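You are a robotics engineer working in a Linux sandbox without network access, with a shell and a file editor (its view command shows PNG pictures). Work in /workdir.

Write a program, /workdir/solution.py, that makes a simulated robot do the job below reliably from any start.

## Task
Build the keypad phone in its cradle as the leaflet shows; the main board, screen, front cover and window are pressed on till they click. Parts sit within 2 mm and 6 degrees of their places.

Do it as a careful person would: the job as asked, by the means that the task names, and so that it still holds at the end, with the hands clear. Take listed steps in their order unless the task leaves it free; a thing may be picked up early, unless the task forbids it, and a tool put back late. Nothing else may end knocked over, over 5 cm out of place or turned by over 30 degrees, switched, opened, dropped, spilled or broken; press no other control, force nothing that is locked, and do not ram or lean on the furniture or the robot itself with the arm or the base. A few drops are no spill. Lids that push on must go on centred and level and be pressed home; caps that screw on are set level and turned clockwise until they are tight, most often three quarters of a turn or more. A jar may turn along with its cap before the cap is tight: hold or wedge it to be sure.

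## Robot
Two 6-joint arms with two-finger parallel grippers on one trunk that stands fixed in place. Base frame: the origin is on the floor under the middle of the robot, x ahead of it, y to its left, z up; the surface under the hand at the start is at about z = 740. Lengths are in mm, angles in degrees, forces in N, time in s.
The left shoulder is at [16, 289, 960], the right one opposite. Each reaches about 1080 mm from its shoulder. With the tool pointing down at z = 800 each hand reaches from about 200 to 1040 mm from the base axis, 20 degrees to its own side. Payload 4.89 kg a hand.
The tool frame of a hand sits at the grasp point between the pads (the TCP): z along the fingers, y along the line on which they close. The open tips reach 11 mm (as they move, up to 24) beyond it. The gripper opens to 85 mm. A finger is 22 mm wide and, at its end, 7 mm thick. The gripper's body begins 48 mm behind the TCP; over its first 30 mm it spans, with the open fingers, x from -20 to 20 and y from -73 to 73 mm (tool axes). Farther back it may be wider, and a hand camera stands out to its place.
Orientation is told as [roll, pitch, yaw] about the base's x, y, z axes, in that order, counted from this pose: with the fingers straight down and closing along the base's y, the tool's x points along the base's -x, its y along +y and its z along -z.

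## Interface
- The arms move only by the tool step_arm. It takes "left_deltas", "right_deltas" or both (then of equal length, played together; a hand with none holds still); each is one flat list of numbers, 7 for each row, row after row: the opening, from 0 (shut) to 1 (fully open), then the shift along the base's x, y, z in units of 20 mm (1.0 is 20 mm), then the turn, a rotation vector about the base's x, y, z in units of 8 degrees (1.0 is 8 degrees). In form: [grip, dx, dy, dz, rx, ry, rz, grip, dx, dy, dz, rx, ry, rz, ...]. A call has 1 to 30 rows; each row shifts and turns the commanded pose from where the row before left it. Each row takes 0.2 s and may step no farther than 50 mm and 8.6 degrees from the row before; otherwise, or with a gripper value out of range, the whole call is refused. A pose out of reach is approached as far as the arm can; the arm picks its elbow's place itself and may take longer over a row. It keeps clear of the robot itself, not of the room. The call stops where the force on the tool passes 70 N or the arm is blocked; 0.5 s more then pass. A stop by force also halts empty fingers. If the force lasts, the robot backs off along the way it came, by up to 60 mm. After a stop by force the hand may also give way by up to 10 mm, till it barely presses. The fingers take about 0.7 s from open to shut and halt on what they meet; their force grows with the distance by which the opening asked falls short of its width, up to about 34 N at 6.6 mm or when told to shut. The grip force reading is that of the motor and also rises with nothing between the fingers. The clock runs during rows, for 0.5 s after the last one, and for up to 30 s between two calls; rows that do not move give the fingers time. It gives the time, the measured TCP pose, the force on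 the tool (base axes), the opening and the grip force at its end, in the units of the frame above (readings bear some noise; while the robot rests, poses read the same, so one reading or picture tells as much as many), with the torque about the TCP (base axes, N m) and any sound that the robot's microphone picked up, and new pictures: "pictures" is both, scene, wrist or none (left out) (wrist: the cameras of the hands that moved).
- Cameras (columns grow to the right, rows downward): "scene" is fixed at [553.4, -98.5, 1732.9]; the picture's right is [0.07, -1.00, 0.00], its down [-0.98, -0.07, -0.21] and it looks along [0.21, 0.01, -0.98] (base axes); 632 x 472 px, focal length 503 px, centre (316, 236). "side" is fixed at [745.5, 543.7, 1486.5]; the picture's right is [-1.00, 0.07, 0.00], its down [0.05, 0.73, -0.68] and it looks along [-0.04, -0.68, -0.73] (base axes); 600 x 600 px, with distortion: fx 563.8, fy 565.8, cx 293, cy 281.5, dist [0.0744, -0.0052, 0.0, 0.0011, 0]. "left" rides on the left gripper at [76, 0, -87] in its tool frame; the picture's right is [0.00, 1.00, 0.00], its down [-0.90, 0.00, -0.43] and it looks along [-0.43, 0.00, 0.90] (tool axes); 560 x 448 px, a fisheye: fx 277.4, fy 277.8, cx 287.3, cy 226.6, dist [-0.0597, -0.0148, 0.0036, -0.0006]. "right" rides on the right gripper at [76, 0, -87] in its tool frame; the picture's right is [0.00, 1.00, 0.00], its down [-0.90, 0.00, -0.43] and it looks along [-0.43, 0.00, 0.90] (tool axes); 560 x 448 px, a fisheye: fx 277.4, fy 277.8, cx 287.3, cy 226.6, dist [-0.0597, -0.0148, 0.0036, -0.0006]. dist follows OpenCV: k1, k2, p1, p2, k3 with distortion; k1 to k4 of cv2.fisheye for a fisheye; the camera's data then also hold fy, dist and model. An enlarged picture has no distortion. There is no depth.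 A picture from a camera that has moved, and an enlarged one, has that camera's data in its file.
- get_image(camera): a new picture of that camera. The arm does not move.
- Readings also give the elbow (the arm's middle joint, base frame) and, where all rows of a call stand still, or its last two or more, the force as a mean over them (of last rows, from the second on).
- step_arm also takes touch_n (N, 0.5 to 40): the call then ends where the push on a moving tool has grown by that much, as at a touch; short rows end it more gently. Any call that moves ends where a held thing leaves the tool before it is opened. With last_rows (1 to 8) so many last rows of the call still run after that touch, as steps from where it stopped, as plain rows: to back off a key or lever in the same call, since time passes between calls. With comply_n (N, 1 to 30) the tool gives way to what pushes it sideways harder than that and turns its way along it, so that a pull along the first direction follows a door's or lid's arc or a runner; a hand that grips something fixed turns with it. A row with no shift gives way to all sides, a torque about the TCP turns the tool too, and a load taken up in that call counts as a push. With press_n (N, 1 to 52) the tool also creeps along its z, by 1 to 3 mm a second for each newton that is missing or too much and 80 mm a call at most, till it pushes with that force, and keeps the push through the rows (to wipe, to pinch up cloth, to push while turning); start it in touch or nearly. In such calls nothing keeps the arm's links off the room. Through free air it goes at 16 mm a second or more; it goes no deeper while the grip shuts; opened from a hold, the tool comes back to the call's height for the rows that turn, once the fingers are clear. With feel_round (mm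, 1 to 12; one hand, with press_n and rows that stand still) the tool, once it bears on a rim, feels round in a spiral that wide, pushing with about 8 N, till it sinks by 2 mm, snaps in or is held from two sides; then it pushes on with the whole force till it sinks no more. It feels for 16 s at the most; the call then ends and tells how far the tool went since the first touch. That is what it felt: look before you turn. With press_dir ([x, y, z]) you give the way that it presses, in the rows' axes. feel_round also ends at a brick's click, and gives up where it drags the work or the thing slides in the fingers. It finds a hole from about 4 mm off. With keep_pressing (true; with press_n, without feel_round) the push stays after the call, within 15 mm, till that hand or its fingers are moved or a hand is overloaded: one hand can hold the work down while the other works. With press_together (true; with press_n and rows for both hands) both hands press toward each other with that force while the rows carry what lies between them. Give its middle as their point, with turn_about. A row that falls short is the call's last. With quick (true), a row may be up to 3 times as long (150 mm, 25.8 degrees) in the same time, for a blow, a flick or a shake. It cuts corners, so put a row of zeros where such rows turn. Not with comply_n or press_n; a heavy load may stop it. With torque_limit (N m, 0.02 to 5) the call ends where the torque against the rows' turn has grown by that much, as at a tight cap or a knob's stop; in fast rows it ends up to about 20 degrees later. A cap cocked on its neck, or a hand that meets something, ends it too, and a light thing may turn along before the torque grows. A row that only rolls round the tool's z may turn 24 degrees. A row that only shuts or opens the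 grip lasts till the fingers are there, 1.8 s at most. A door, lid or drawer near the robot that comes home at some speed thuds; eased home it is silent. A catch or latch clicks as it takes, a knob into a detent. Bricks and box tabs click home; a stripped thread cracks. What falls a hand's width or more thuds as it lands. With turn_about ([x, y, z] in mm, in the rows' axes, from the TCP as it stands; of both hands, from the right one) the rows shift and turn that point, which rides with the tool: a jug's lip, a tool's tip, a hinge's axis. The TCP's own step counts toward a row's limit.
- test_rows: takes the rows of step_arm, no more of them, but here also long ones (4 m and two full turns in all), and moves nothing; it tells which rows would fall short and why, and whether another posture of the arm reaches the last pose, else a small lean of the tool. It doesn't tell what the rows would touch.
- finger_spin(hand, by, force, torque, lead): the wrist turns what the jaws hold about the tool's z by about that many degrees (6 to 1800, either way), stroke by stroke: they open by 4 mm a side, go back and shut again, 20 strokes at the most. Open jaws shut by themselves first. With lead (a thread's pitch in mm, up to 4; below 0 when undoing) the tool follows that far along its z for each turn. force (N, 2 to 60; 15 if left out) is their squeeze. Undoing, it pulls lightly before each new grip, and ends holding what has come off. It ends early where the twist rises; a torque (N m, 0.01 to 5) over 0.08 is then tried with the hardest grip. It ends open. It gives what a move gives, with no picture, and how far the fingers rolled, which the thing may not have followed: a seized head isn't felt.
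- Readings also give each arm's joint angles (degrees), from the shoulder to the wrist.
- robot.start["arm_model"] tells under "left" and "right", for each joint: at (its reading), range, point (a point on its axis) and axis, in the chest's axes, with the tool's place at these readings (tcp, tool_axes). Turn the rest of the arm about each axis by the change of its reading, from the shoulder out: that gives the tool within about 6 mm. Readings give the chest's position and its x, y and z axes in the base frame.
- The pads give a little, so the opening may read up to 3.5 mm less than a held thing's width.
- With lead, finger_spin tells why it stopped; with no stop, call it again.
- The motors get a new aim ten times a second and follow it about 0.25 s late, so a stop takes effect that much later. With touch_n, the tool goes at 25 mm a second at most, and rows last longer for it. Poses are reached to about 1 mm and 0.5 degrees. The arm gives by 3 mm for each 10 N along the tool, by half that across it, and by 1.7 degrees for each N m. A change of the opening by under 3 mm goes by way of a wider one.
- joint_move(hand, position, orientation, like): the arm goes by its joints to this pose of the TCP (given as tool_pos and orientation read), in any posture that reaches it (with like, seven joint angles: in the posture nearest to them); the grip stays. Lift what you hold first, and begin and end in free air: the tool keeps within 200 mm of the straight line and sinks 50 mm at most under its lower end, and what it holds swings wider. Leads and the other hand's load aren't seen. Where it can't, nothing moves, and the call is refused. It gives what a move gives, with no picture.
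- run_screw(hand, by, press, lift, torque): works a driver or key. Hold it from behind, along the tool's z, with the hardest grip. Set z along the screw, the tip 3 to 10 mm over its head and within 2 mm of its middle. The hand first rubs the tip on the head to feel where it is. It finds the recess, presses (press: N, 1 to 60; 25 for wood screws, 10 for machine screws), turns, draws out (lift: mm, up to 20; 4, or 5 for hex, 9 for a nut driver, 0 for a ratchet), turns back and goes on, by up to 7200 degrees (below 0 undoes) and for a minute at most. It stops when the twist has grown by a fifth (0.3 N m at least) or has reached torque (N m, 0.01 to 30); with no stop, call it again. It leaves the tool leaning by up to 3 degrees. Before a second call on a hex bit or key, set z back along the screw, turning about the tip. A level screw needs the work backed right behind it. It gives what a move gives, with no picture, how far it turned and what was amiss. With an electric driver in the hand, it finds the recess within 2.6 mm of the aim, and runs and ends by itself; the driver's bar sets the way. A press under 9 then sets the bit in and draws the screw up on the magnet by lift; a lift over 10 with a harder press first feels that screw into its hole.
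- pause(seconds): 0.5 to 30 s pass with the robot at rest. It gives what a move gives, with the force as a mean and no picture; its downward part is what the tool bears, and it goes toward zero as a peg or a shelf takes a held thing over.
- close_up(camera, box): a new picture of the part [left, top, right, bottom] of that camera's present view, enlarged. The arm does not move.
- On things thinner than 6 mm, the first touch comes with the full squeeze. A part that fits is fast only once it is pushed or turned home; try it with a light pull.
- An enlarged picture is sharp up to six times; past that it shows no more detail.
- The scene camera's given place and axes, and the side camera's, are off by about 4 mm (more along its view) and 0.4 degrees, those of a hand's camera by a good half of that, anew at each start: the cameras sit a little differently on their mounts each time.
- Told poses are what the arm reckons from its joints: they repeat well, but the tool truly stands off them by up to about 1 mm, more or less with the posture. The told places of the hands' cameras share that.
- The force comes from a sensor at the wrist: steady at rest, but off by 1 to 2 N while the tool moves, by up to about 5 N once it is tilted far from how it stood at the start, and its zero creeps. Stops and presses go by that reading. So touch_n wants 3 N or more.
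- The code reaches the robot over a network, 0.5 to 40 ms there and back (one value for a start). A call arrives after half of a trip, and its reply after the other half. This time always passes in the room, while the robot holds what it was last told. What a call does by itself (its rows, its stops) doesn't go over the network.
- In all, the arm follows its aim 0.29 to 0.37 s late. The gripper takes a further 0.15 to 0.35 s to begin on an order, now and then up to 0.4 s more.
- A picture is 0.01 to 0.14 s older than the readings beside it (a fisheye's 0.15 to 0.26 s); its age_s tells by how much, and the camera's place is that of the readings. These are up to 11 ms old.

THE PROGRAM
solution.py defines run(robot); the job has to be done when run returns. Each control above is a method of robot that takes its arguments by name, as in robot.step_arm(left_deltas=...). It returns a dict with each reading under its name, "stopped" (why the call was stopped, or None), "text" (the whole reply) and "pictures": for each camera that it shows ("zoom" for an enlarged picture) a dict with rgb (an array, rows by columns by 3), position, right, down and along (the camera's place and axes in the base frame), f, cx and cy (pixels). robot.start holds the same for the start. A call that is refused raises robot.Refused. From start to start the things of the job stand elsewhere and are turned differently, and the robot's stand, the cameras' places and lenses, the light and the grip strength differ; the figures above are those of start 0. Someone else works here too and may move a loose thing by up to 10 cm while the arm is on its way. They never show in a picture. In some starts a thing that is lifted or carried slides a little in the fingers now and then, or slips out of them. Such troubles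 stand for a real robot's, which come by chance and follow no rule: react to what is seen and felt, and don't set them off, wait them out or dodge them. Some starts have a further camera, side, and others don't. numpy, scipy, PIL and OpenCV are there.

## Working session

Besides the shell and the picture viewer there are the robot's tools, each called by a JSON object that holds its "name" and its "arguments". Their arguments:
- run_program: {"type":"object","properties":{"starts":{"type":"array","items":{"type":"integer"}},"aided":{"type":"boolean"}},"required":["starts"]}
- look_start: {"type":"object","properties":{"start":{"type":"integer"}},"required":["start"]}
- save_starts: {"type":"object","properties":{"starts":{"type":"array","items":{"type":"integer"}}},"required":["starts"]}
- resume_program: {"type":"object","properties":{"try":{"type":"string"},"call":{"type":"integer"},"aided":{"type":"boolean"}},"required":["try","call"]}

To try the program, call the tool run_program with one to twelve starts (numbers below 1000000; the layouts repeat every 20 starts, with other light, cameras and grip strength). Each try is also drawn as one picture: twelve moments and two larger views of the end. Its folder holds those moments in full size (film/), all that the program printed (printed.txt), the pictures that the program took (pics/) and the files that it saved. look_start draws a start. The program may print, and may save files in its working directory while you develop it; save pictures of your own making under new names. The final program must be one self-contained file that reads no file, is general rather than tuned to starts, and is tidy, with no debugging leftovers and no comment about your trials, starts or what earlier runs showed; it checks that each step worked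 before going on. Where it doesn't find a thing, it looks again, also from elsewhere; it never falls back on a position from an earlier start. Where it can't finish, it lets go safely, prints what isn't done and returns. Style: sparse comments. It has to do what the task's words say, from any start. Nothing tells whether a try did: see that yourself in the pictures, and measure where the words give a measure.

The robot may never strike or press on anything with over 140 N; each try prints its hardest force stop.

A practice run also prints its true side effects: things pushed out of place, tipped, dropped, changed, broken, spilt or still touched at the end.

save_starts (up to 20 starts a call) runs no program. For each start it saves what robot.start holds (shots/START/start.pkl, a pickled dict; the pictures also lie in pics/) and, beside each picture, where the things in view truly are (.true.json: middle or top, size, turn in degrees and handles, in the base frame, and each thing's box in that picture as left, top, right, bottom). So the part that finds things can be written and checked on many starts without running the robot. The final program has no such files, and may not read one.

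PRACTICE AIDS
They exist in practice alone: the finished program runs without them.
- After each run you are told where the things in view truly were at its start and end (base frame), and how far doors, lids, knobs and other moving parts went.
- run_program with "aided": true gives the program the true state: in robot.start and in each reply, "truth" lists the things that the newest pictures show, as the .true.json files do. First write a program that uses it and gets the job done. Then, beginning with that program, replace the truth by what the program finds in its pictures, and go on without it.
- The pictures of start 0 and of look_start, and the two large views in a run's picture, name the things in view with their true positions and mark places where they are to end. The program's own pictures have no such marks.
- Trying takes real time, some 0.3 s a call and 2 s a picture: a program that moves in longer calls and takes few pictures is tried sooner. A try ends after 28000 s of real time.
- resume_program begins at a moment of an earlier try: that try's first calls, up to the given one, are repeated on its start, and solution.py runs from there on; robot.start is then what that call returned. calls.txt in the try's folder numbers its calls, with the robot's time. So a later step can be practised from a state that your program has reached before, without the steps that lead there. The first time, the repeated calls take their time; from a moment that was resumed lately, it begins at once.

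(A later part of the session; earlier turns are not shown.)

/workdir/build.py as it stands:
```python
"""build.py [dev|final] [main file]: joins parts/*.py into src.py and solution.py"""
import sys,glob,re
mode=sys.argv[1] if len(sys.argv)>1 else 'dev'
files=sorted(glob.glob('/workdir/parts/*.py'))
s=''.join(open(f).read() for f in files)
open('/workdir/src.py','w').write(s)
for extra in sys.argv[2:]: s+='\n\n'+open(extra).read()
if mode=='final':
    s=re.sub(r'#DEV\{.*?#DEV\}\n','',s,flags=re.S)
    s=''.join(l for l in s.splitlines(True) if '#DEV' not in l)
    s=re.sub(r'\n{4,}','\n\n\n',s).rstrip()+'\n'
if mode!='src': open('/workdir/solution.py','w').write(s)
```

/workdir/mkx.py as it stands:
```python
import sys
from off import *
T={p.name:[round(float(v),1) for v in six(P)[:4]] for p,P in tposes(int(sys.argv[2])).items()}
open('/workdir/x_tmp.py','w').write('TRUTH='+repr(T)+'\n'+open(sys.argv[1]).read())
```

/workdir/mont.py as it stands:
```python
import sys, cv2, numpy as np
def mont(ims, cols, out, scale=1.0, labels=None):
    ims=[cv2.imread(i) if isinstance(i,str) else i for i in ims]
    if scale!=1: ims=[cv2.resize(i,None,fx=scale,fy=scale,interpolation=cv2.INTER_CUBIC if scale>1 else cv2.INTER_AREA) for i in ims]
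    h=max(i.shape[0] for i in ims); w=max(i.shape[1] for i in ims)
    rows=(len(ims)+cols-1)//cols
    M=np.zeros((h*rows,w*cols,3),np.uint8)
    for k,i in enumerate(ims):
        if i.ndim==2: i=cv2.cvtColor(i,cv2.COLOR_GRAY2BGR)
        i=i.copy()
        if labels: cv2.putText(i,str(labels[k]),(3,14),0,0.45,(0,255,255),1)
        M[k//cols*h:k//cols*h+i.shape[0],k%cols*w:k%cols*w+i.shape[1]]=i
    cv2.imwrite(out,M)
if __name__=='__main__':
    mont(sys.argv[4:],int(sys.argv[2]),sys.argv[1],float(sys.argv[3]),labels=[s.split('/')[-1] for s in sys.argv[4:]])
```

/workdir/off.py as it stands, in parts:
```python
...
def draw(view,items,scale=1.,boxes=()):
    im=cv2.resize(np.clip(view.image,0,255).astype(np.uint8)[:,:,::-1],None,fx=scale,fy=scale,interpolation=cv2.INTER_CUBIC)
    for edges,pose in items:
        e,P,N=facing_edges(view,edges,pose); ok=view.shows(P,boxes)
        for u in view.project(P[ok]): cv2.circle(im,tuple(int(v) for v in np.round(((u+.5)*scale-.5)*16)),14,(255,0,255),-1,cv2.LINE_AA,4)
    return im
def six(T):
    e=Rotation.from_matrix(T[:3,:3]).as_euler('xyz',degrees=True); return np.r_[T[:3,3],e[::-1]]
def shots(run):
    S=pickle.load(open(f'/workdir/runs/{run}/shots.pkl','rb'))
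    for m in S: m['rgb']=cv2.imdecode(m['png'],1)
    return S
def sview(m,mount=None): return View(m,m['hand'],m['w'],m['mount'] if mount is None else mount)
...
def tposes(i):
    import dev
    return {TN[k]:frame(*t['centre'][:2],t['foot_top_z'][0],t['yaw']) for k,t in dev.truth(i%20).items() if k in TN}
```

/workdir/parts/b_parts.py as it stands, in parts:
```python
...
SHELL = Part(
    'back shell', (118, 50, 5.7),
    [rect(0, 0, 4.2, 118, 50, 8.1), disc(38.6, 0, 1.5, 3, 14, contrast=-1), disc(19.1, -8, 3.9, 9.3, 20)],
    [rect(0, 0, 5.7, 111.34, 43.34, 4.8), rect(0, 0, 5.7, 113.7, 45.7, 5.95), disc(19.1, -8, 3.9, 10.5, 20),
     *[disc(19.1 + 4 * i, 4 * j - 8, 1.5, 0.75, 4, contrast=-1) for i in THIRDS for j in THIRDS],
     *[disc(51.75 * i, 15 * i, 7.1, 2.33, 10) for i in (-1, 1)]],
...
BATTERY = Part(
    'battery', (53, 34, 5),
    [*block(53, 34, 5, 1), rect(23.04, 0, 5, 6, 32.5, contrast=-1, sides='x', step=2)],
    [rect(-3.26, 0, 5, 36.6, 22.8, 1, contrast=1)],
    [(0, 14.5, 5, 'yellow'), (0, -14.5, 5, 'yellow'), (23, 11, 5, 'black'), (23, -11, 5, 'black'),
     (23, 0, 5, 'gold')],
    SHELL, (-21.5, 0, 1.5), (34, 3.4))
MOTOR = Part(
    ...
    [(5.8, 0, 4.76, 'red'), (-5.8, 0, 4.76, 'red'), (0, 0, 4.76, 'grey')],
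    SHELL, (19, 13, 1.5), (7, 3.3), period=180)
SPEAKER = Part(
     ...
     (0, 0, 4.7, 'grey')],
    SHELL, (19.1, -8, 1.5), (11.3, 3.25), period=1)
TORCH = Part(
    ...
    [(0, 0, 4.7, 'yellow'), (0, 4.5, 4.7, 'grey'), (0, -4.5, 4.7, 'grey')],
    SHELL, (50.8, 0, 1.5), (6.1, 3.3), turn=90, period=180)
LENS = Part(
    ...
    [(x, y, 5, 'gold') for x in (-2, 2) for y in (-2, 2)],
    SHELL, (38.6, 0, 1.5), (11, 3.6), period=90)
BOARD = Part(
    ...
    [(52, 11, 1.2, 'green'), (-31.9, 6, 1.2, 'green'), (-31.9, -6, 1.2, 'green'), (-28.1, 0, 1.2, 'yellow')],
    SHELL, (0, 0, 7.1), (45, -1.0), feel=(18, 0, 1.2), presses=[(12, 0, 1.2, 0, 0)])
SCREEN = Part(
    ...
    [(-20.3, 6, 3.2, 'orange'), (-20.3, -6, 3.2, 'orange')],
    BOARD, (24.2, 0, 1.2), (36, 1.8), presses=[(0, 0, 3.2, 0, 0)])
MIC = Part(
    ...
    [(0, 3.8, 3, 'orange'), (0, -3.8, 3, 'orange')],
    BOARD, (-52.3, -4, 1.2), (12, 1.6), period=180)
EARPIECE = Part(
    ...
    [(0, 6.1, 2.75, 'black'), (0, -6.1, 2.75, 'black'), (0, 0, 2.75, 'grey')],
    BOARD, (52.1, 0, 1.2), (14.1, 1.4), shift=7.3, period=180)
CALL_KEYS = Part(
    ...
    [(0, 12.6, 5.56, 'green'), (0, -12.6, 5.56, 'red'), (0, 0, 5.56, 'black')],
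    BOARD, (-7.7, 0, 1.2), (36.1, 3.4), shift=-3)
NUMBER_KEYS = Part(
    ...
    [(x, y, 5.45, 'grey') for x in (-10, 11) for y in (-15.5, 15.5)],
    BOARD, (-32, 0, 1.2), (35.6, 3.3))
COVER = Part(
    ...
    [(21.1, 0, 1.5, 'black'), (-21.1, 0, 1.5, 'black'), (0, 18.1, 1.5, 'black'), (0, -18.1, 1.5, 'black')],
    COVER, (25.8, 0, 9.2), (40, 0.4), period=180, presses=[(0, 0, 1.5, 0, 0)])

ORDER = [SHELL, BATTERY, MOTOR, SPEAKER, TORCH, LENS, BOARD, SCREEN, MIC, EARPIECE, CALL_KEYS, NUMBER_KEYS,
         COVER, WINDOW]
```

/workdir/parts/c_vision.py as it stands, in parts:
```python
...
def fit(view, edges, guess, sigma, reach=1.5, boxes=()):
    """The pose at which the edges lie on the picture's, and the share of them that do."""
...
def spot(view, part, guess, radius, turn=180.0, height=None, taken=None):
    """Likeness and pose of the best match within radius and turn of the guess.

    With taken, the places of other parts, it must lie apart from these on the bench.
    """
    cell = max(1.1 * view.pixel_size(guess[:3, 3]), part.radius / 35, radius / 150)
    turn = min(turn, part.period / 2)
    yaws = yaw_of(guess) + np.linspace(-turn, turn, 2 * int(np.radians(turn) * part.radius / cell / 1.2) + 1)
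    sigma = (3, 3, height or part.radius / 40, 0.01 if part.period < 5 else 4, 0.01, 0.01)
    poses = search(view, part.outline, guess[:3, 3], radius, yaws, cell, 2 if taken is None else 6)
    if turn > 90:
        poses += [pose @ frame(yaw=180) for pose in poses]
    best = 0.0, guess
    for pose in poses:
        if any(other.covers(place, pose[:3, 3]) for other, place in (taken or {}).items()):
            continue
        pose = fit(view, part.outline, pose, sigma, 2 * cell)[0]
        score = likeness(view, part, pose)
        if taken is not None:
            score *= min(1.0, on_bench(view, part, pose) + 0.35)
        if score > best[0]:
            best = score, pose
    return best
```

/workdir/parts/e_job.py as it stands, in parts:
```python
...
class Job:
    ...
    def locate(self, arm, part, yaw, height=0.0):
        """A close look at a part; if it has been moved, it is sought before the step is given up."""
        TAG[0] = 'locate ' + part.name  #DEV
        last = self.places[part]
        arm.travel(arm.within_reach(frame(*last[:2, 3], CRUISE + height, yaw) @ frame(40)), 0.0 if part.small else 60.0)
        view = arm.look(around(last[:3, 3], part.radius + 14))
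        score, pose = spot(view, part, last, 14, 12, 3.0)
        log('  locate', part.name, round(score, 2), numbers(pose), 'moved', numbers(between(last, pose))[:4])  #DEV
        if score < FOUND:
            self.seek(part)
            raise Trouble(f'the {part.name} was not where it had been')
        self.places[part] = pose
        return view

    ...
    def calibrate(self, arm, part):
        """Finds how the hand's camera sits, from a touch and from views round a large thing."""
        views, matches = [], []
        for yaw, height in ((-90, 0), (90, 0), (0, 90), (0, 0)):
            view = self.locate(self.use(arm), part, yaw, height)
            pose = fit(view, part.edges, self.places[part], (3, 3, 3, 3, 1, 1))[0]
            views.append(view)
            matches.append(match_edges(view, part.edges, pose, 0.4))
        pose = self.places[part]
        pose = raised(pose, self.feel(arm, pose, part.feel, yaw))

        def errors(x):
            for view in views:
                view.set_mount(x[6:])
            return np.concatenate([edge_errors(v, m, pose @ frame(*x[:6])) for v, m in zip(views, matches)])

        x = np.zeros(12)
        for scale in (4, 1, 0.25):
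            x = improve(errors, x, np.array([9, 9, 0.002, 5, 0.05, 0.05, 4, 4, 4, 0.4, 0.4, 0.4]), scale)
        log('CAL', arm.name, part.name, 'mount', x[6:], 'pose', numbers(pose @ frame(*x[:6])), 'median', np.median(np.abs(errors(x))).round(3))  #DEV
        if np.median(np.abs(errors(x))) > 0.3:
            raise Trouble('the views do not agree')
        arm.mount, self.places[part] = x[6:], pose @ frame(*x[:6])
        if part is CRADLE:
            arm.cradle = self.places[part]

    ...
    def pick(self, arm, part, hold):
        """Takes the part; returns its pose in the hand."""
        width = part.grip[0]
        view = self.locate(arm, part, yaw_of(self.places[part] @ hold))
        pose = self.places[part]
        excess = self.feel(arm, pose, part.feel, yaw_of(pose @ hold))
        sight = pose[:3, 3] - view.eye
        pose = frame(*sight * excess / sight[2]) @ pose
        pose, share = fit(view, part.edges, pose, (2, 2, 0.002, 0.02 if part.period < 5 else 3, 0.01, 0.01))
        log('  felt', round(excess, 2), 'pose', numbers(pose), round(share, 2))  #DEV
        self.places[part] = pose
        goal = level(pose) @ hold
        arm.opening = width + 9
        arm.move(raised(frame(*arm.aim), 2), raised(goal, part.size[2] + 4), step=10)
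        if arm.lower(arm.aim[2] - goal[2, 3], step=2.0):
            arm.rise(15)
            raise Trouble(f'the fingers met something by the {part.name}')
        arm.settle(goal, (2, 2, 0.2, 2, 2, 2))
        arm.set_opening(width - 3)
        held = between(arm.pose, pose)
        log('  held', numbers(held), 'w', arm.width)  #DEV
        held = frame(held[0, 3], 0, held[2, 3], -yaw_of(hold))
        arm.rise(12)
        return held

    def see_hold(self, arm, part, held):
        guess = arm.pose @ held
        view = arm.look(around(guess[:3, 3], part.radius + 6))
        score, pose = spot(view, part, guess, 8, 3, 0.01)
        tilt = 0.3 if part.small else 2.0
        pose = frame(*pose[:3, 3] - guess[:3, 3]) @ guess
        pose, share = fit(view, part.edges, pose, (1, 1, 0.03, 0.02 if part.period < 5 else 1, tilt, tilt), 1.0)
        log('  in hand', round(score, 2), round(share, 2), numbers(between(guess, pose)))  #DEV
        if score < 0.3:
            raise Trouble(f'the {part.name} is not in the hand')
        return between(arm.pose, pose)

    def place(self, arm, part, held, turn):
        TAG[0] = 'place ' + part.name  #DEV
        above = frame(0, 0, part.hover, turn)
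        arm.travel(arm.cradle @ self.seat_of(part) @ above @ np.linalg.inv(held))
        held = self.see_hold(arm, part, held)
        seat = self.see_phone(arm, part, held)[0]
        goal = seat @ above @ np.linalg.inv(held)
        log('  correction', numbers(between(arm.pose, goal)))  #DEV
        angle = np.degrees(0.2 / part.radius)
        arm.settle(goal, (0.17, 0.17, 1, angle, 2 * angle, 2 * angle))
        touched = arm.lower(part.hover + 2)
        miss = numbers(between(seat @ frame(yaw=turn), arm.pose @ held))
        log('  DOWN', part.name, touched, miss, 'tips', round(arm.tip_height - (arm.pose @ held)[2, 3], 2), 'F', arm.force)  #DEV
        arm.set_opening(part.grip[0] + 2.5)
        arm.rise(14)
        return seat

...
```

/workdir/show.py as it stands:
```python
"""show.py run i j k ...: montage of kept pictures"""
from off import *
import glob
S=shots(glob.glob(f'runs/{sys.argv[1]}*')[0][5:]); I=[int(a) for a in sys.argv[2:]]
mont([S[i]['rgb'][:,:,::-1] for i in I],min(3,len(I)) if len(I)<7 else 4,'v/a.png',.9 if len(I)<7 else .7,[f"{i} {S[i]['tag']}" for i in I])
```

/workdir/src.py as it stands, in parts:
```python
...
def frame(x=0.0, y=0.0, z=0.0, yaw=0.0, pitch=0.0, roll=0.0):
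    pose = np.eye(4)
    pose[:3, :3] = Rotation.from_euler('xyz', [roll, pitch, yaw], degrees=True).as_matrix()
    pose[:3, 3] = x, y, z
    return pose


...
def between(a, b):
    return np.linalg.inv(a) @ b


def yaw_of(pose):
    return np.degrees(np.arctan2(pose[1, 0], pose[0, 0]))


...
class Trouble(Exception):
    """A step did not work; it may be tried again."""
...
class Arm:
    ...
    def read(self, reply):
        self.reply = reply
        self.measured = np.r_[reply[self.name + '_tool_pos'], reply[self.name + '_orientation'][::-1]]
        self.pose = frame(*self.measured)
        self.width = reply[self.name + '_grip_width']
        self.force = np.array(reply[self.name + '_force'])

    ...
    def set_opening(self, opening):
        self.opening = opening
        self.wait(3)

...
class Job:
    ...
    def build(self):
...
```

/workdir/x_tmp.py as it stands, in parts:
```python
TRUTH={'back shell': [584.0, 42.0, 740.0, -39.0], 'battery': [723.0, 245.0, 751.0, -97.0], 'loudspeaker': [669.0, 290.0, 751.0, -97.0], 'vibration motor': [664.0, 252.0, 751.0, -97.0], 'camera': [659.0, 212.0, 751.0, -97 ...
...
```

View /workdir/v/a.png

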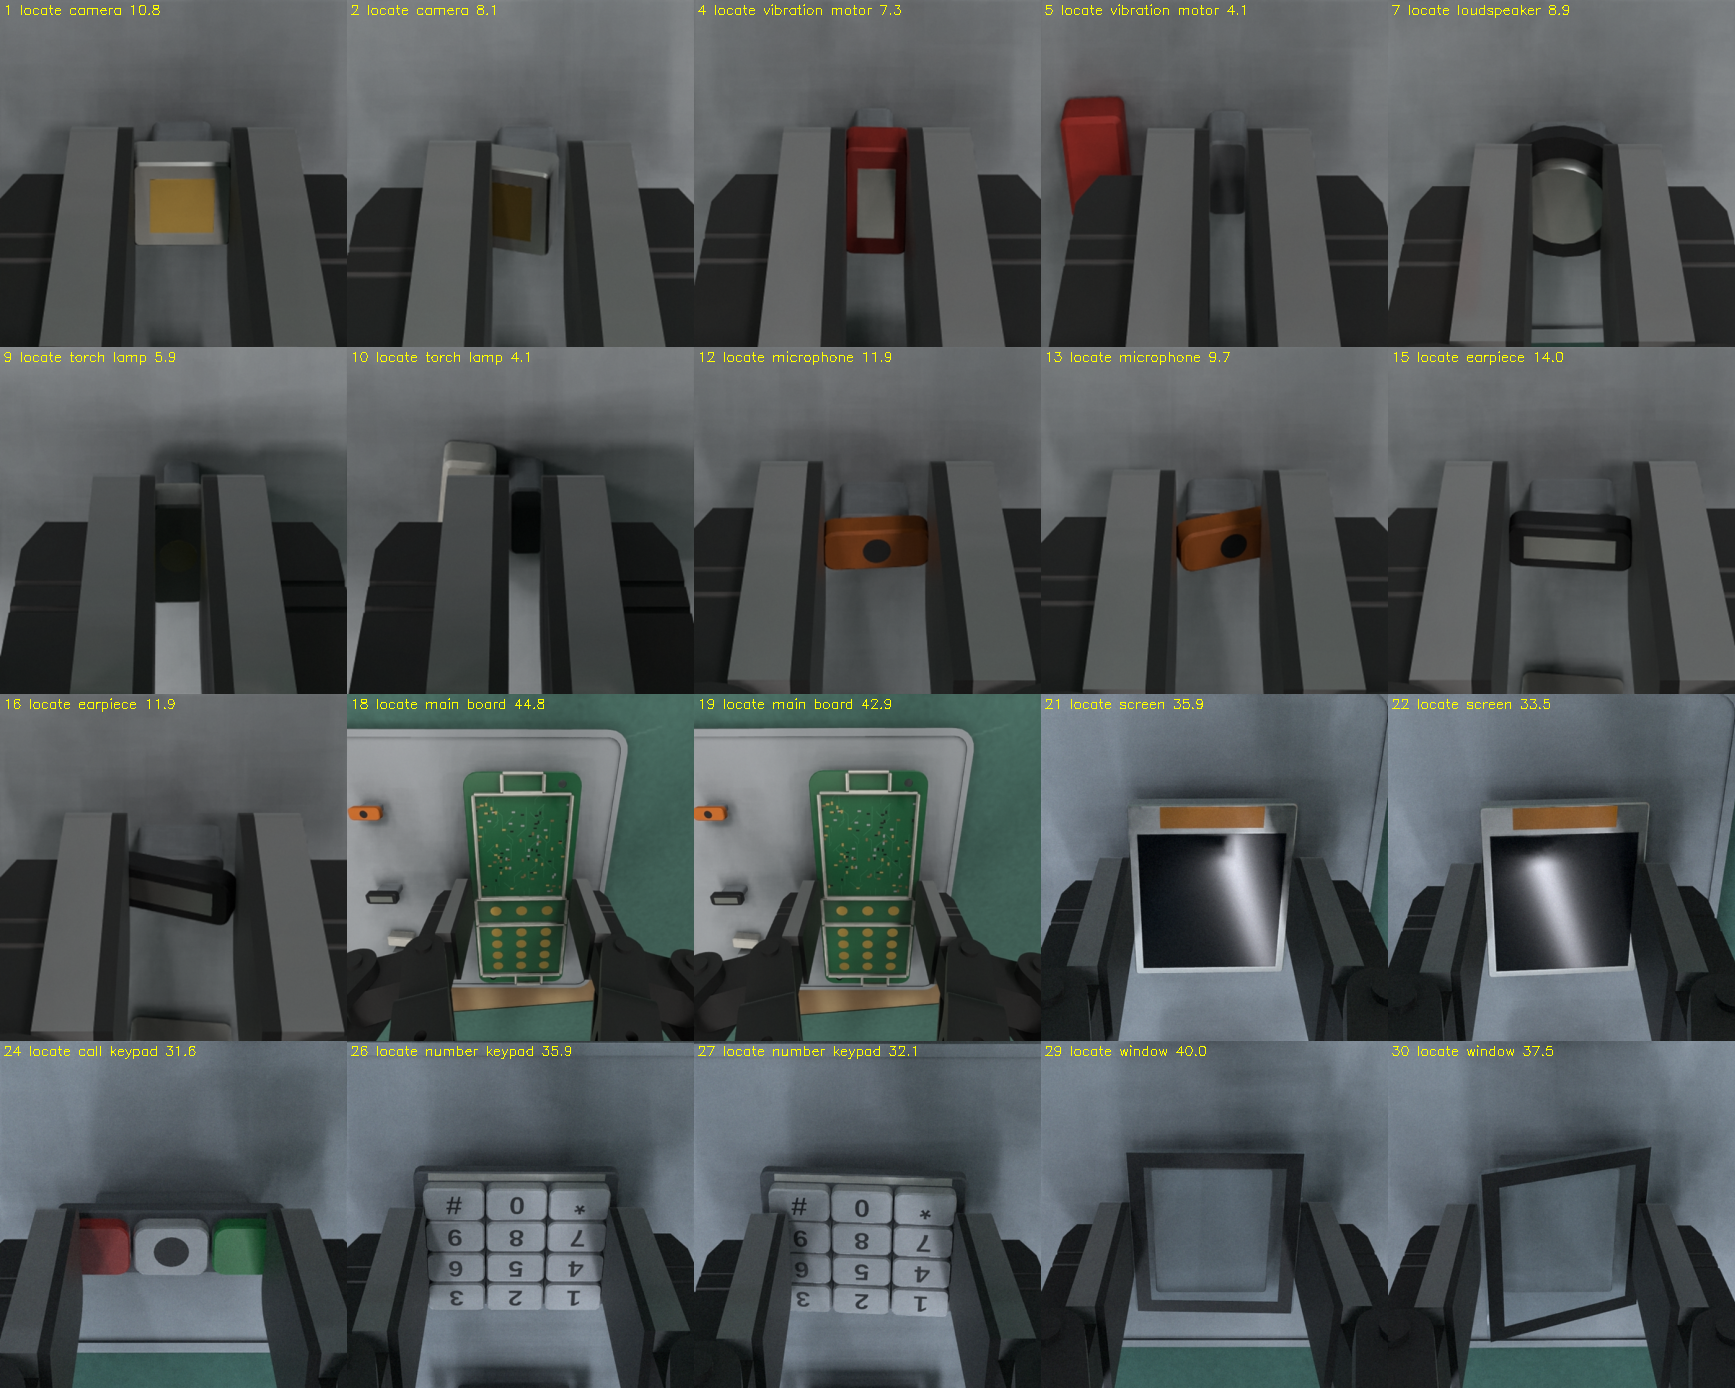

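```bash
cd /workdir
python3 - <<'E'
from off import *
S=shots('017_start3')
ims=[]
for i,g in ((16,frame(586.11,43.43,739.92,-40.06)),(19,frame(691.2,8.2,751.9,-89.7))):
    v=sview(S[i])
    p,sh=fit(v,SHELL.edges,g,(2,2,0.01,2,.01,.01),1.5)
    print(six(p),sh)
    ims.append(draw(v,[(SHELL.edges,p)],1.7))
mont(ims,2,'v/a.png')
E
```

```text
[586.09  43.26 739.92 -40.17   0.    -0.  ] 0.536144578313253
[691.23   9.13 751.9  -89.43  -0.    -0.  ] 0.7304964539007093
```

View /workdir/v/a.png

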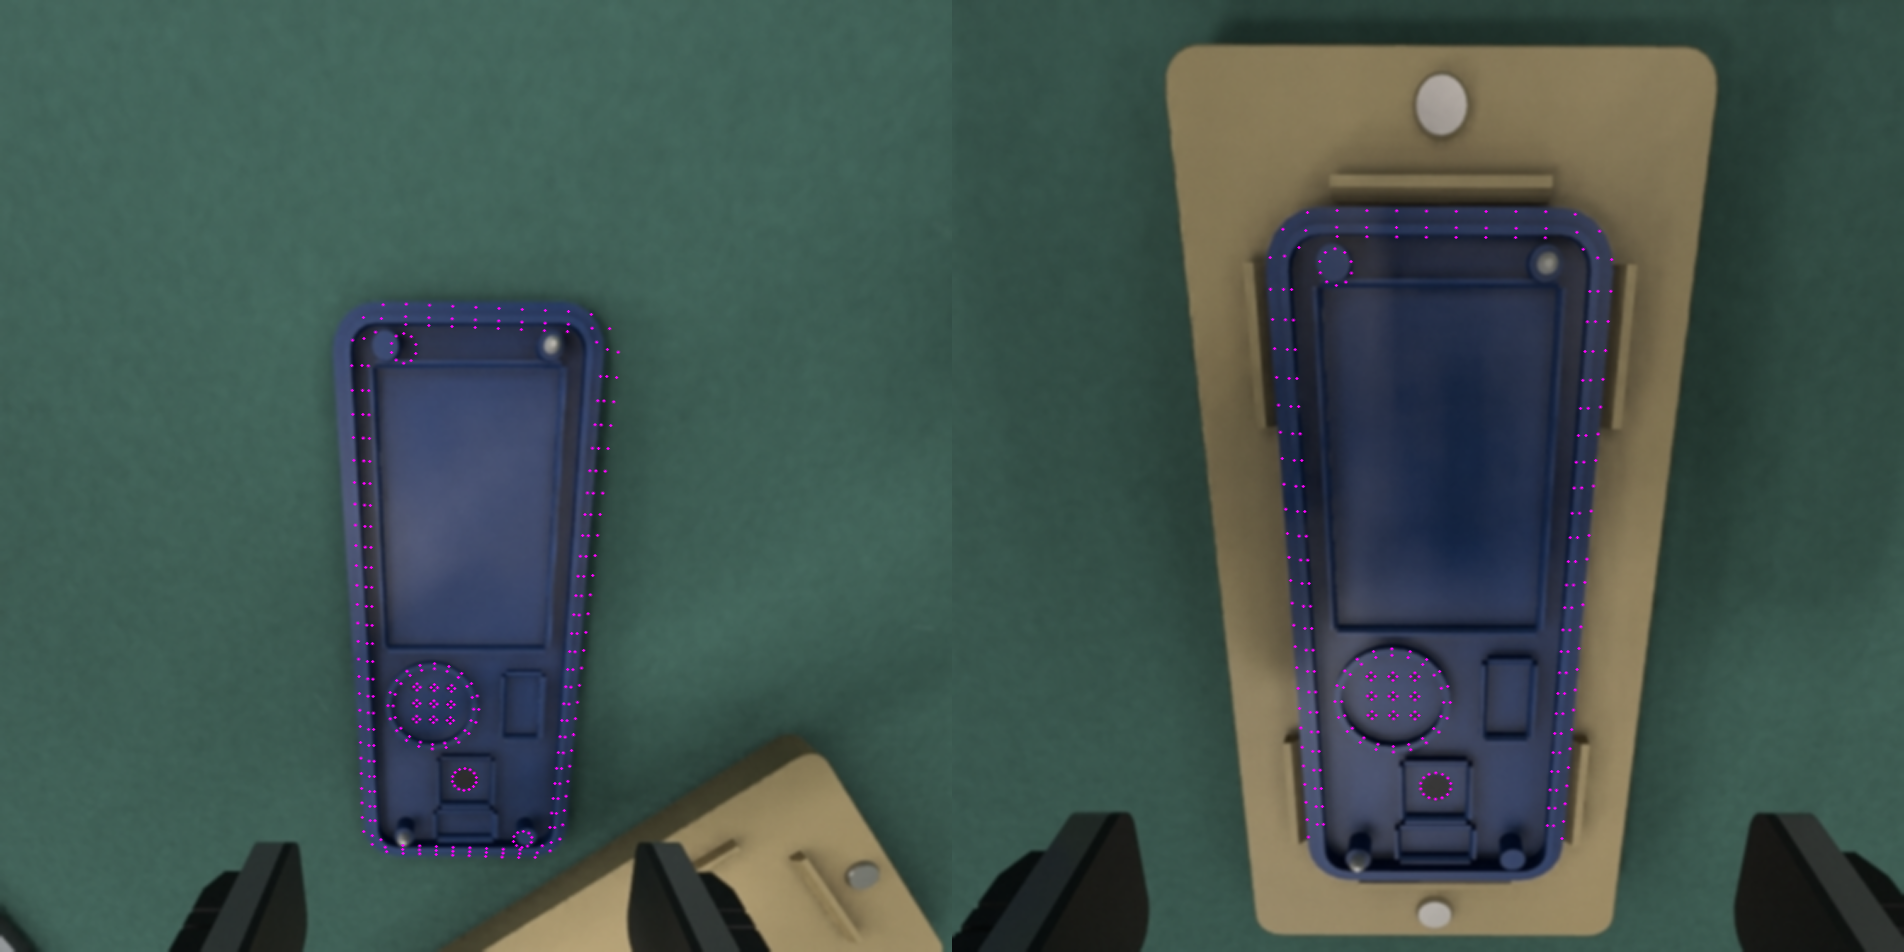

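```bash
cd /workdir && python3 - <<'E'
import re
def sub(f,a,b,n=1):
    s=open(f).read(); assert a in s,(f,a); open(f,'w').write(s.replace(a,b) if n==0 else s.replace(a,b,n))
B='parts/b_parts.py'
sub(B,"(34, 3.4))","(34, 2.2))")
sub(B,"(7, 3.3), period","(7, 1.9), period")
sub(B,"(11.3, 3.25), period","(18.1, 0.1), period")
sub(B,"(6.1, 3.3), turn","(6.1, 1.9), turn")
sub(B,"(11, 3.6), period","(11, 2.2), shift=-1.7, period")
sub(B,"(45, -1.0)","(45, -1.8)")
sub(B,"(36, 1.8)","(36, 0.4)")
sub(B,"(12, 1.6)","(12, 0.2)")
sub(B,"(14.1, 1.4)","(14.1, -0.1)")
sub(B,"(36.1, 3.4)","(40, -0.1)")
sub(B,"(35.6, 3.3)","(39.9, -0.1)")
sub(B,"(40, 0.4)","(40, -1.3)")
C='parts/c_vision.py'
sub(C,"part.radius / 35, radius / 150)","min(part.radius / 35, radius / 8), radius / 150)")
s=open(C).read()
s=s.rstrip()+'''


def pin_down(view, part, guess, radius, turn, height):
    score, pose = spot(view, part, guess, radius, turn, height)
    return max((score, pose), spot(view, part, frame(*pose[:2, 3], guess[2, 3], yaw_of(pose)), 3.5, 3, height),
               key=lambda match: match[0])


'''
open(C,'w').write(s)
J='parts/e_job.py'
sub(J,"spot(view, part, last, 14, 12, 3.0)","pin_down(view, part, last, 14, 12, 3.0)")
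sub(J,"spot(view, part, guess, 8, 3, 0.01)","pin_down(view, part, guess, 8, 3, 0.01)")
sub(J,"4, 4, 4, 0.4, 0.4, 0.4]","4, 4, 4, 0.002, 0.4, 0.4]")
sub(J,"""        held = between(arm.pose, pose)
""","""        if abs(arm.width - width) > 1.0:
            raise Trouble(f'the fingers missed the {part.name}')
        held = between(arm.pose, pose)
""")
sub(J,"tilt = 0.3 if part.small else 2.0","tilt = 0.3 if part.small else 0.5")
sub(J,"arm.set_opening(part.grip[0] + 2.5)","arm.set_opening(part.grip[0] + 1.5)")
E
python3 build.py dev; python3 - <<'E'
from off import *
S=shots('017_start3')
for i,g in ((16,frame(583,43.43,741,-38.5)),(19,frame(691.2,8.2,751.9,-89.7)),(17,frame(690.9,9,760,-89))):
    v=sview(S[i]); t=time.time()
    sc,p=pin_down(v,SHELL,g,14,12,3. if i==16 else .01)
    q,sh=fit(v,SHELL.edges,p,(2,2,0.01,2,.01,.01),1.)
    print(sc,six(p),six(q),sh,time.time()-t)
E
```

```text
0.9300365731450277 [584.82  42.72 741.08 -37.96   0.    -0.  ] [584.83  42.72 741.08 -37.97   0.    -0.  ] 0.9126506024096386 0.17588138580322266
0.7352559886840586 [691.15   9.56 751.9  -89.1   -0.    -0.  ] [691.14   9.48 751.91 -89.18  -0.    -0.  ] 0.8014184397163121 0.16935253143310547
0.7268328641739698 [692.03   9.89 760.   -88.41   0.     0.  ] [691.87   9.76 760.   -88.15   0.     0.  ] 0.6611570247933884 0.158430814743042
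```

{"name": "run_program", "arguments": {"starts": [3]}}

```text
start 3: the program ran to its end; ended at 338 s after 165 calls; force stops 0; side effects: none; picture: runs/021_start3/film.png
truly, at the start (base frame, mm): back shell middle [584.0, 42.0, 745.0], turned -39.0 degrees; slim battery middle [723.0, 245.0, 754.0], turned -97.0 degrees; round loudspeaker middle [669.0, 290.0, 754.0], turned -97.0 degrees; vibration motor middle [664.0, 252.0, 754.0], turned -97.0 degrees; square camera middle [659.0, 212.0, 754.0], turned -97.0 degrees; torch lamp middle [619.0, 296.0, 754.0], turned -97.0 degrees; earpiece middle [614.0, 258.0, 753.0], turned -97.0 degrees; microphone middle [609.0, 218.0, 753.0], turned -97.0 degrees; number keypad middle [668.0, -177.0, 754.0], turned -106.0 degrees; call keypad middle [719.0, -273.0, 754.0], turned -106.0 degrees; main board middle [552.0, 266.0, 752.0], turned -97.0 degrees; small screen middle [738.0, -206.0, 753.0], turned -106.0 degrees; front cover middle [579.0, -189.0, 749.0], turned -106.0 degrees; screen window middle [649.0, -243.0, 752.0], turned -106.0 degrees; fascia parts board middle [649.0, -209.0, 745.0], turned -106.0 degrees; charge display middle [655.0, 435.0, 754.0], turned -90.0 degrees
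truly, at the end (base frame, mm): back shell middle [690.0, 9.0, 757.0], turned -90.0 degrees; slim battery middle [693.0, 31.0, 758.0], turned -91.0 degrees; round loudspeaker middle [682.0, -9.0, 756.0], turned -89.0 degrees; vibration motor middle [703.0, -10.0, 756.0], turned -91.0 degrees; square camera middle [659.0, 212.0, 754.0], turned -97.0 degrees; torch lamp middle [690.0, -41.0, 756.0], turned -90.0 degrees; earpiece middle [614.0, 258.0, 753.0], turned -97.0 degrees; number keypad middle [668.0, -177.0, 754.0], turned -106.0 degrees; call keypad middle [719.0, -273.0, 754.0], turned -106.0 degrees; main board middle [552.0, 266.0, 752.0], turned -97.0 degrees; small screen middle [738.0, -206.0, 753.0], turned -106.0 degrees; front cover middle [579.0, -189.0, 749.0], turned -106.0 degrees; screen window middle [649.0, -243.0, 752.0], turned -106.0 degrees; button cap middle [588.0, 465.0, 756.0], turned -90.0 degrees; charging board middle [655.0, 497.0, 758.0], turned -90.0 degrees; charge display middle [655.0, 435.0, 754.0], turned -90.0 degrees
the torch lamp is not in the hand
```

```bash
cd /workdir && grep -v -e '^      #' -e 'seen' runs/021_start3/log.txt | sed -n '/^CAL right/,$p' | cut -c1-150
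```

```text
CAL right cradle mount [ 0.82 -2.56 -0.75 -0.    0.26  0.1 ] pose [689.82   9.49 750.92 -89.96  -0.05  -0.05] median 0.11
PART back shell
    [picture 16 locate back shell box [161, 30, 423, 284] f 398.3]
  locate back shell 0.93 [584.36  42.44 740.48 -38.52   0.     0.  ] moved [ 2.99 -0.33 -0.78 -0.01]
  felt -0.46 pose [584.41  42.42 740.02 -38.51  -0.    -0.  ] 0.91
  held [ -0.46   0.4  -22.29   0.19  -0.2    0.1 ] w 50.0
    [picture 17 place back shell box [150, 111, 426, 362] f 445.6]
  in hand 0.88 0.93 [0.03 0.58 0.   0.11 0.21 0.15]
    [picture 18 place back shell box [196, 91, 380, 359] f 496.9]
  phone: cradle 1.0 [ 0.6   0.67 -0.05  0.   -0.01 -0.  ]
  correction [ 0.23  0.1  -0.15  0.03 -0.39 -0.46]
  DOWN back shell True [-0.3   0.12  0.45 -0.03  0.19  0.06] tips 1.46 F [-0.5  0.1  0.6]
  TAP back shell 0.44
    [picture 19 inspect back shell box [211, 49, 367, 311] f 492.4]
  phone: cradle 1.0 [-0.4   0.05 -0.13 -0.02 -0.   -0.  ]
  INSPECT back shell 0.95 0.93 [ 0.23  0.33  0.1   0.02 -0.24 -0.22]
PART battery
    [picture 20 locate battery box [203, 82, 373, 246] f 774.3]
  locate battery 0.91 [723.46 245.14 750.66 -96.95  -0.     0.  ] moved [0.63 1.55 3.03 0.13]
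  felt 0.16 pose [723.46 245.1  750.82 -96.93  -0.     0.  ] 0.64
  held [  0.09  -0.35 -25.38 179.77   0.1   -0.  ] w 34.0
    [picture 21 place battery box [210, 189, 367, 325] f 906.8]
  in hand 0.66 0.58 [-0.14 -3.02 -0.01  0.2  -0.01  0.02]
    [picture 22 place battery box [199, 48, 378, 336] f 440.7]
  phone: cradle 1.0 [-0.47 -0.24 -0.19 -0.06  0.02  0.  ]
  phone: back shell 0.97 [ 0.37 -0.09  0.13  0.01 -0.01  0.  ]
  correction [-0.02 -2.89 -0.03 -0.1  -0.2   0.05]
  DOWN battery True [ 0.06  0.26  2.93  0.1  -0.2   0.05] tips 2.3 F [0.1 0.  0.7]
  TAP battery 1.83
    [picture 23 inspect battery box [211, 13, 368, 286] f 421.7]
  phone: cradle 1.0 [ 0.09 -0.18 -0.17 -0.03 -0.01  0.01]
  phone: back shell 0.92 [-0.05  0.23  0.29 -0.02  0.   -0.  ]
  INSPECT battery 0.49 0.32 [-1.08 -0.51  0.   -0.16  1.34  0.38]
PART vibration motor
    [picture 24 seek vibration motor box [184, 117, 391, 310] f 658.7]
  seek vibration motor 0.96 [666.57 252.19 748.01 -96.95]
    [picture 25 locate vibration motor box [245, 125, 332, 209] f 1671.3]
  locate vibration motor 0.98 [664.82 251.99 751.05 -97.01  -0.    -0.  ] moved [ 0.42 -1.71  3.04 -0.06]
  felt -0.09 pose [664.81 251.97 750.96 -97.02  -0.    -0.  ] 0.98
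  held [  0.1   -0.13 -26.25   0.28  -0.1    0.1 ] w 7.3
    [picture 26 place vibration motor box [249, 224, 329, 304] f 1863.3]
  in hand 0.95 0.97 [ 1.4   0.49 -0.01  0.05 -0.01 -0.  ]
    [picture 27 place vibration motor box [173, 50, 350, 335] f 430.9]
  phone: cradle 1.0 [ 0.54  0.14 -0.13  0.   -0.01  0.01]
  phone: back shell 0.81 [-0.31  0.01 -0.07  0.01  0.02  0.  ]
  correction [-1.71  0.09  0.12 -0.09  0.09 -0.23]
  DOWN vibration motor True [ 0.03 -0.63  1.08  0.09 -0.09 -0.37] tips 2.04 F [-1.5  0.   0.1]
  TAP vibration motor -0.01
    [picture 28 inspect vibration motor box [186, 17, 341, 288] f 417.2]
  phone: cradle 1.0 [ 0.1   0.11 -0.09 -0.04  0.   -0.  ]
  phone: back shell 0.89 [-0.08 -0.09  0.09 -0.04  0.02 -0.01]
  INSPECT vibration motor 1.0 0.94 [ 0.48  0.11  0.   -0.91  0.01 -0.  ]
PART loudspeaker
    [picture 29 seek loudspeaker box [185, 119, 392, 311] f 660.8]
  seek loudspeaker 0.93 [671.56 290.58 748.1  -97.57]
    [picture 30 locate loudspeaker box [236, 116, 341, 218] f 1363.0]
  locate loudspeaker 0.82 [669.62 289.53 750.53 -98.07  -0.     0.  ] moved [ 1.3  -1.78  2.43 -0.5 ]
  felt 0.69 pose [669.67 289.69 751.22 -98.07   0.     0.  ] 0.84
  held [  0.11   0.03 -24.18   0.03  -0.     0.1 ] w 18.1
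    [picture 31 place loudspeaker box [247, 226, 331, 306] f 1772.1]
  in hand 0.76 0.78 [ 0.86  0.07  0.   -0.   -0.    0.02]
    [picture 32 place loudspeaker box [216, 51, 395, 337] f 435.2]
  phone: cradle 1.0 [ 0.42  0.14 -0.03 -0.01 -0.   -0.01]
  phone: back shell 0.83 [ 0.06 -0.01  0.1  -0.02  0.02  0.01]
  correction [-0.74  0.38 -0.29 -0.11 -0.18 -0.25]
  DOWN loudspeaker True [ 0.06  0.11  3.59  0.01 -0.32  0.15] tips 0.04 F [0.1 0.2 1.2]
  TAP loudspeaker -0.11
    [picture 33 inspect loudspeaker box [225, 16, 382, 289] f 417.8]
  phone: cradle 1.0 [ 0.29 -0.06 -0.17 -0.04  0.   -0.  ]
  phone: back shell 0.88 [ 0.02 -0.68 -0.07 -0.06  0.03  0.01]
  INSPECT loudspeaker 0.96 0.91 [ 0.09  0.15 -0.   -0.    0.02 -0.04]
PART torch lamp
    [picture 34 seek torch lamp box [184, 117, 391, 309] f 658.7]
  seek torch lamp 0.94 [620.73 297.01 747.99 -96.88]
    [picture 35 locate torch lamp box [247, 127, 332, 209] f 1716.1]
  locate torch lamp 0.98 [619.62 296.11 750.09 -96.97  -0.     0.  ] moved [ 1.03 -0.99  2.1  -0.09]
  felt 1.13 pose [619.4  296.14 751.22 -96.96  -0.     0.  ] 0.98
  held [ -0.46   0.13 -26.29 -89.86   0.1    0.1 ] w 5.9
    [picture 36 place torch lamp box [249, 224, 329, 304] f 1863.3]
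  in hand 0.0 0.53 [-0.54  0.77  0.   -0.11 -0.   -0.02]
```

```bash
cd /workdir && python3 show.py 021 21 22 23 26 27 28 31 32 33 35 36;  grep -n -A12 'held \[  0.09  -0.35' runs/021_start3/log.txt | cut -c1-200
```

```text
107:  held [  0.09  -0.35 -25.38 179.77   0.1   -0.  ] w 34.0
108-      #74 l t=177.3 n=5 at [723.2 245.1 788.3  83.3   0.1   0. ] err [-0.3 -0.   0.2  0.2  0.1 -0. ] F [-0.6  0.2 -0.6] o=31.0 w=34.0 g=8.0   
109-      #75 l t=179.7 n=9 at [690.8  31.1 786.5  90.    0.4   0.2] err [-0.2 -0.   0.  -0.1  0.2 -0. ] F [0.  0.2 0.2] o=31.0 w=34.0 g=7.3   
110-    [picture 21 place battery box [210, 189, 367, 325] f 906.8]
111-  in hand 0.66 0.58 [-0.14 -3.02 -0.01  0.2  -0.01  0.02]
112-    [picture 22 place battery box [199, 48, 378, 336] f 440.7]
113-  phone: cradle 1.0 [-0.47 -0.24 -0.19 -0.06  0.02  0.  ]
114-  phone: back shell 0.97 [ 0.37 -0.09  0.13  0.01 -0.01  0.  ]
115-  correction [-0.02 -2.89 -0.03 -0.1  -0.2   0.05]
116-      #78 l t=181.8 n=7 at [693.8  31.  786.5  90.    0.4   0.2] err [ 0.2 -0.1  0.   0.1  0.2 -0. ] F [ 0.2  0.3 -0.7] o=31.0 w=34.0 g=7.7   
117-      #79 l t=184.2 n=12 at [693.9  31.1 781.4  90.    0.4   0.2] err [ 0.2  0.   4.9  0.1  0.1 -0. ] F [0.1 0.  0.7] o=31.0 w=34.0 g=7.8 {'touch_n': 3.0} stopped in row 9 (left hand): the force o
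118-  DOWN battery True [ 0.06  0.26  2.93  0.1  -0.2   0.05] tips 2.3 F [0.1 0.  0.7]
119-      #80 l t=186.0 n=3 at [693.9  31.1 781.4  90.    0.3   0.2] err [ 0.2  0.   0.   0.1  0.  -0. ] F [0.2 0.1 0.1] o=35.5 w=35.6 g=0.2   
```

View /workdir/v/a.png

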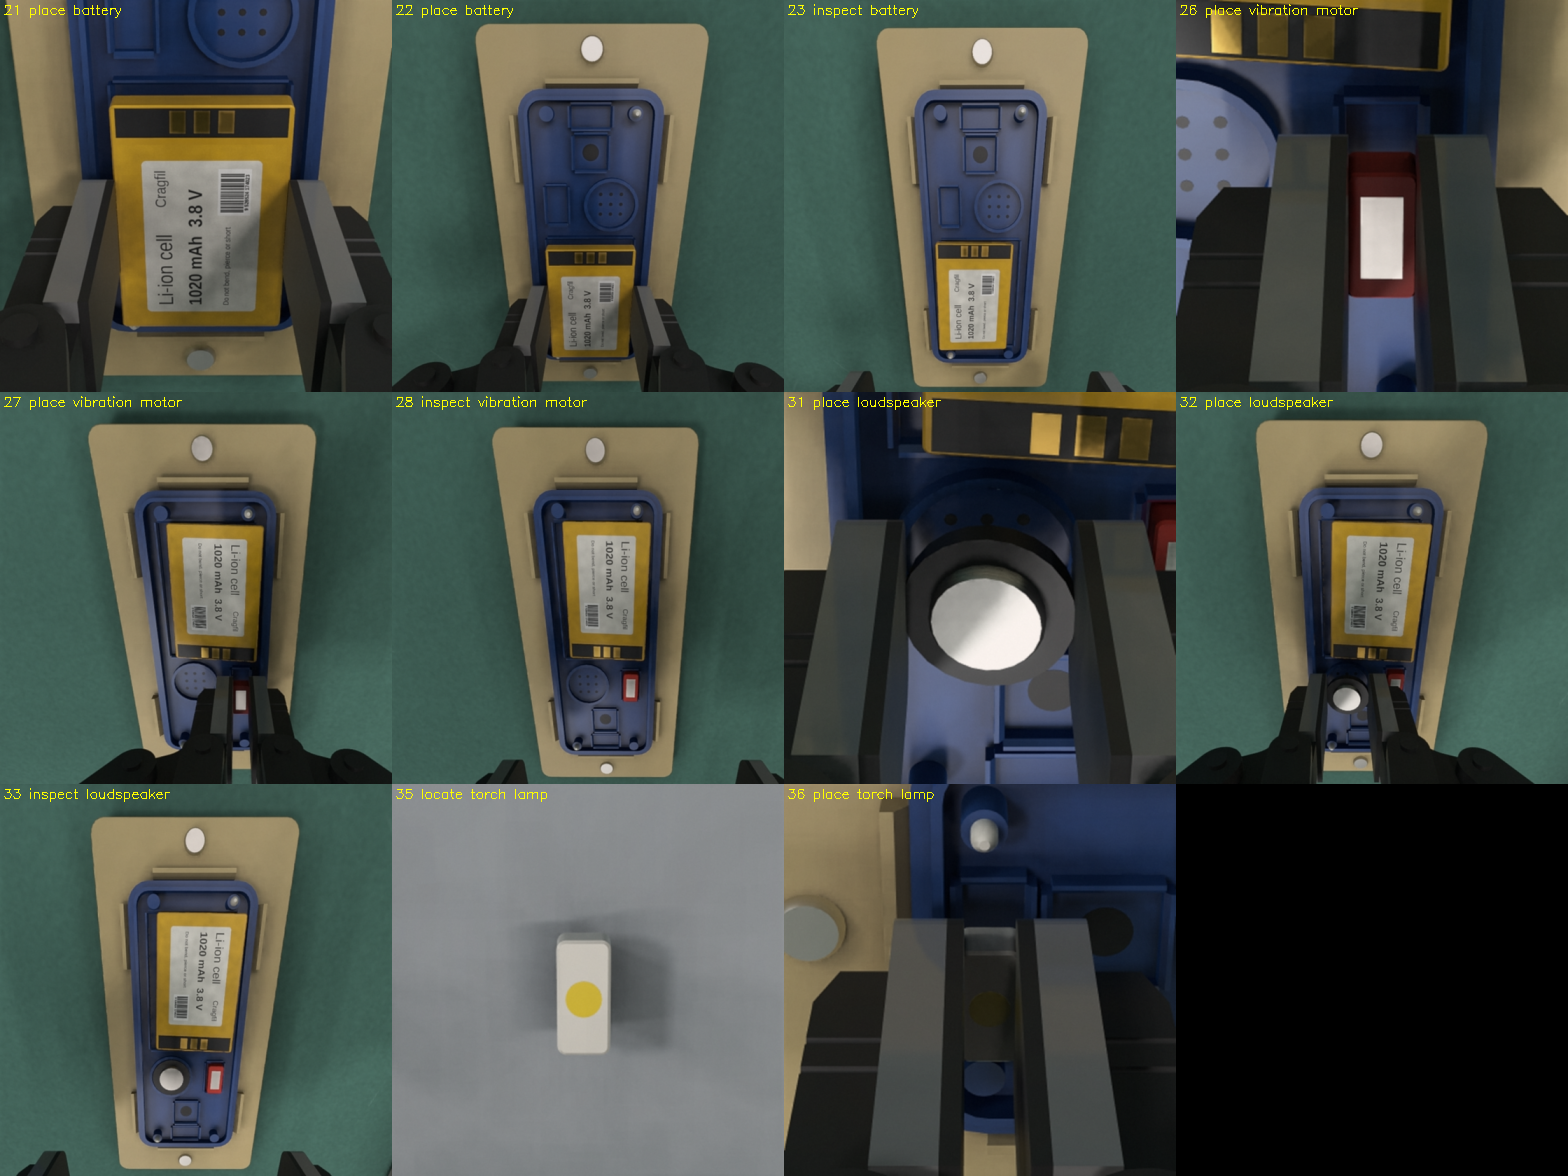

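```bash
cd /workdir && python3 - <<'E'
from off import *
S=shots('020_start3'); T=tposes(3)
Z={'camera':750.92,'vibration motor':751.06,'torch lamp':751.02,'microphone':751.12,'earpiece':751.47,'main board':750.81,'screen':750.22,'number keypad':750.47,'window':750.12}
for p in ORDER:
    I=[i for i,m in enumerate(S) if m['tag']=='locate '+p.name]
    if p.name not in Z: continue
    g=T[p].copy(); g[2,3]=Z[p.name]
    v=sview(S[I[0]]); sc,a=pin_down(v,p,g,8,5,.01); a,sh=fit(v,p.edges,a,(2,2,.002,3,.01,.01),1)
    v=sview(S[I[1]]); b,sh2=fit(v,p.edges,a,(2,2,.002,3,.01,.01),1.5)
    print(p.name,round(sh,2),round(sh2,2),'in hand frame: before',six(between(v.hand,a))[:4],'gripped',six(between(v.hand,b))[:4])
S=shots('021_start3'); ims=[]
v=sview(S[20]); g=frame(723.46,245.1,750.82,-96.93); ims.append(draw(v,[(BATTERY.edges,g)],1.6))
v=sview(S[21]); g=v.hand@frame(0.09,0,-25.38,180); ims.append(draw(v,[(BATTERY.edges,g)],1.6))
mont(ims,2,'v/a.png')
E
```

```text
vibration motor 1.0 0.95 in hand frame: before [  -0.33   -0.01  -26.64 -179.97] gripped [  0.08   0.17 -26.64 179.28]
torch lamp 0.98 0.66 in hand frame: before [ -0.17   0.47 -26.48 -90.05] gripped [  0.64   0.7  -26.48 -89.93]
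camera 0.78 0.84 in hand frame: before [  -0.05    0.18  -26.88 -179.93] gripped [   0.57    0.3   -26.88 -179.98]
main board 0.87 0.84 in hand frame: before [ -0.53   0.09 -20.39 179.71] gripped [ -0.57  -0.31 -20.39 179.42]
screen 0.85 0.86 in hand frame: before [  0.05   0.25 -23.58  -0.07] gripped [  0.69  -0.25 -23.58  -0.17]
microphone 0.92 0.67 in hand frame: before [   0.38   -0.09  -24.88 -179.96] gripped [   1.57    0.13  -24.88 -179.42]
earpiece 0.96 0.42 in hand frame: before [   0.34    0.    -24.53 -179.87] gripped [   1.04    0.27  -24.53 -178.78]
number keypad 0.77 0.86 in hand frame: before [ -0.06   0.28 -25.93   0.08] gripped [  0.23  -0.19 -25.93  -0.12]
window 0.54 0.74 in hand frame: before [ -0.23  -0.67 -21.48  -0.09] gripped [  0.92  -0.23 -21.48  -0.51]
```

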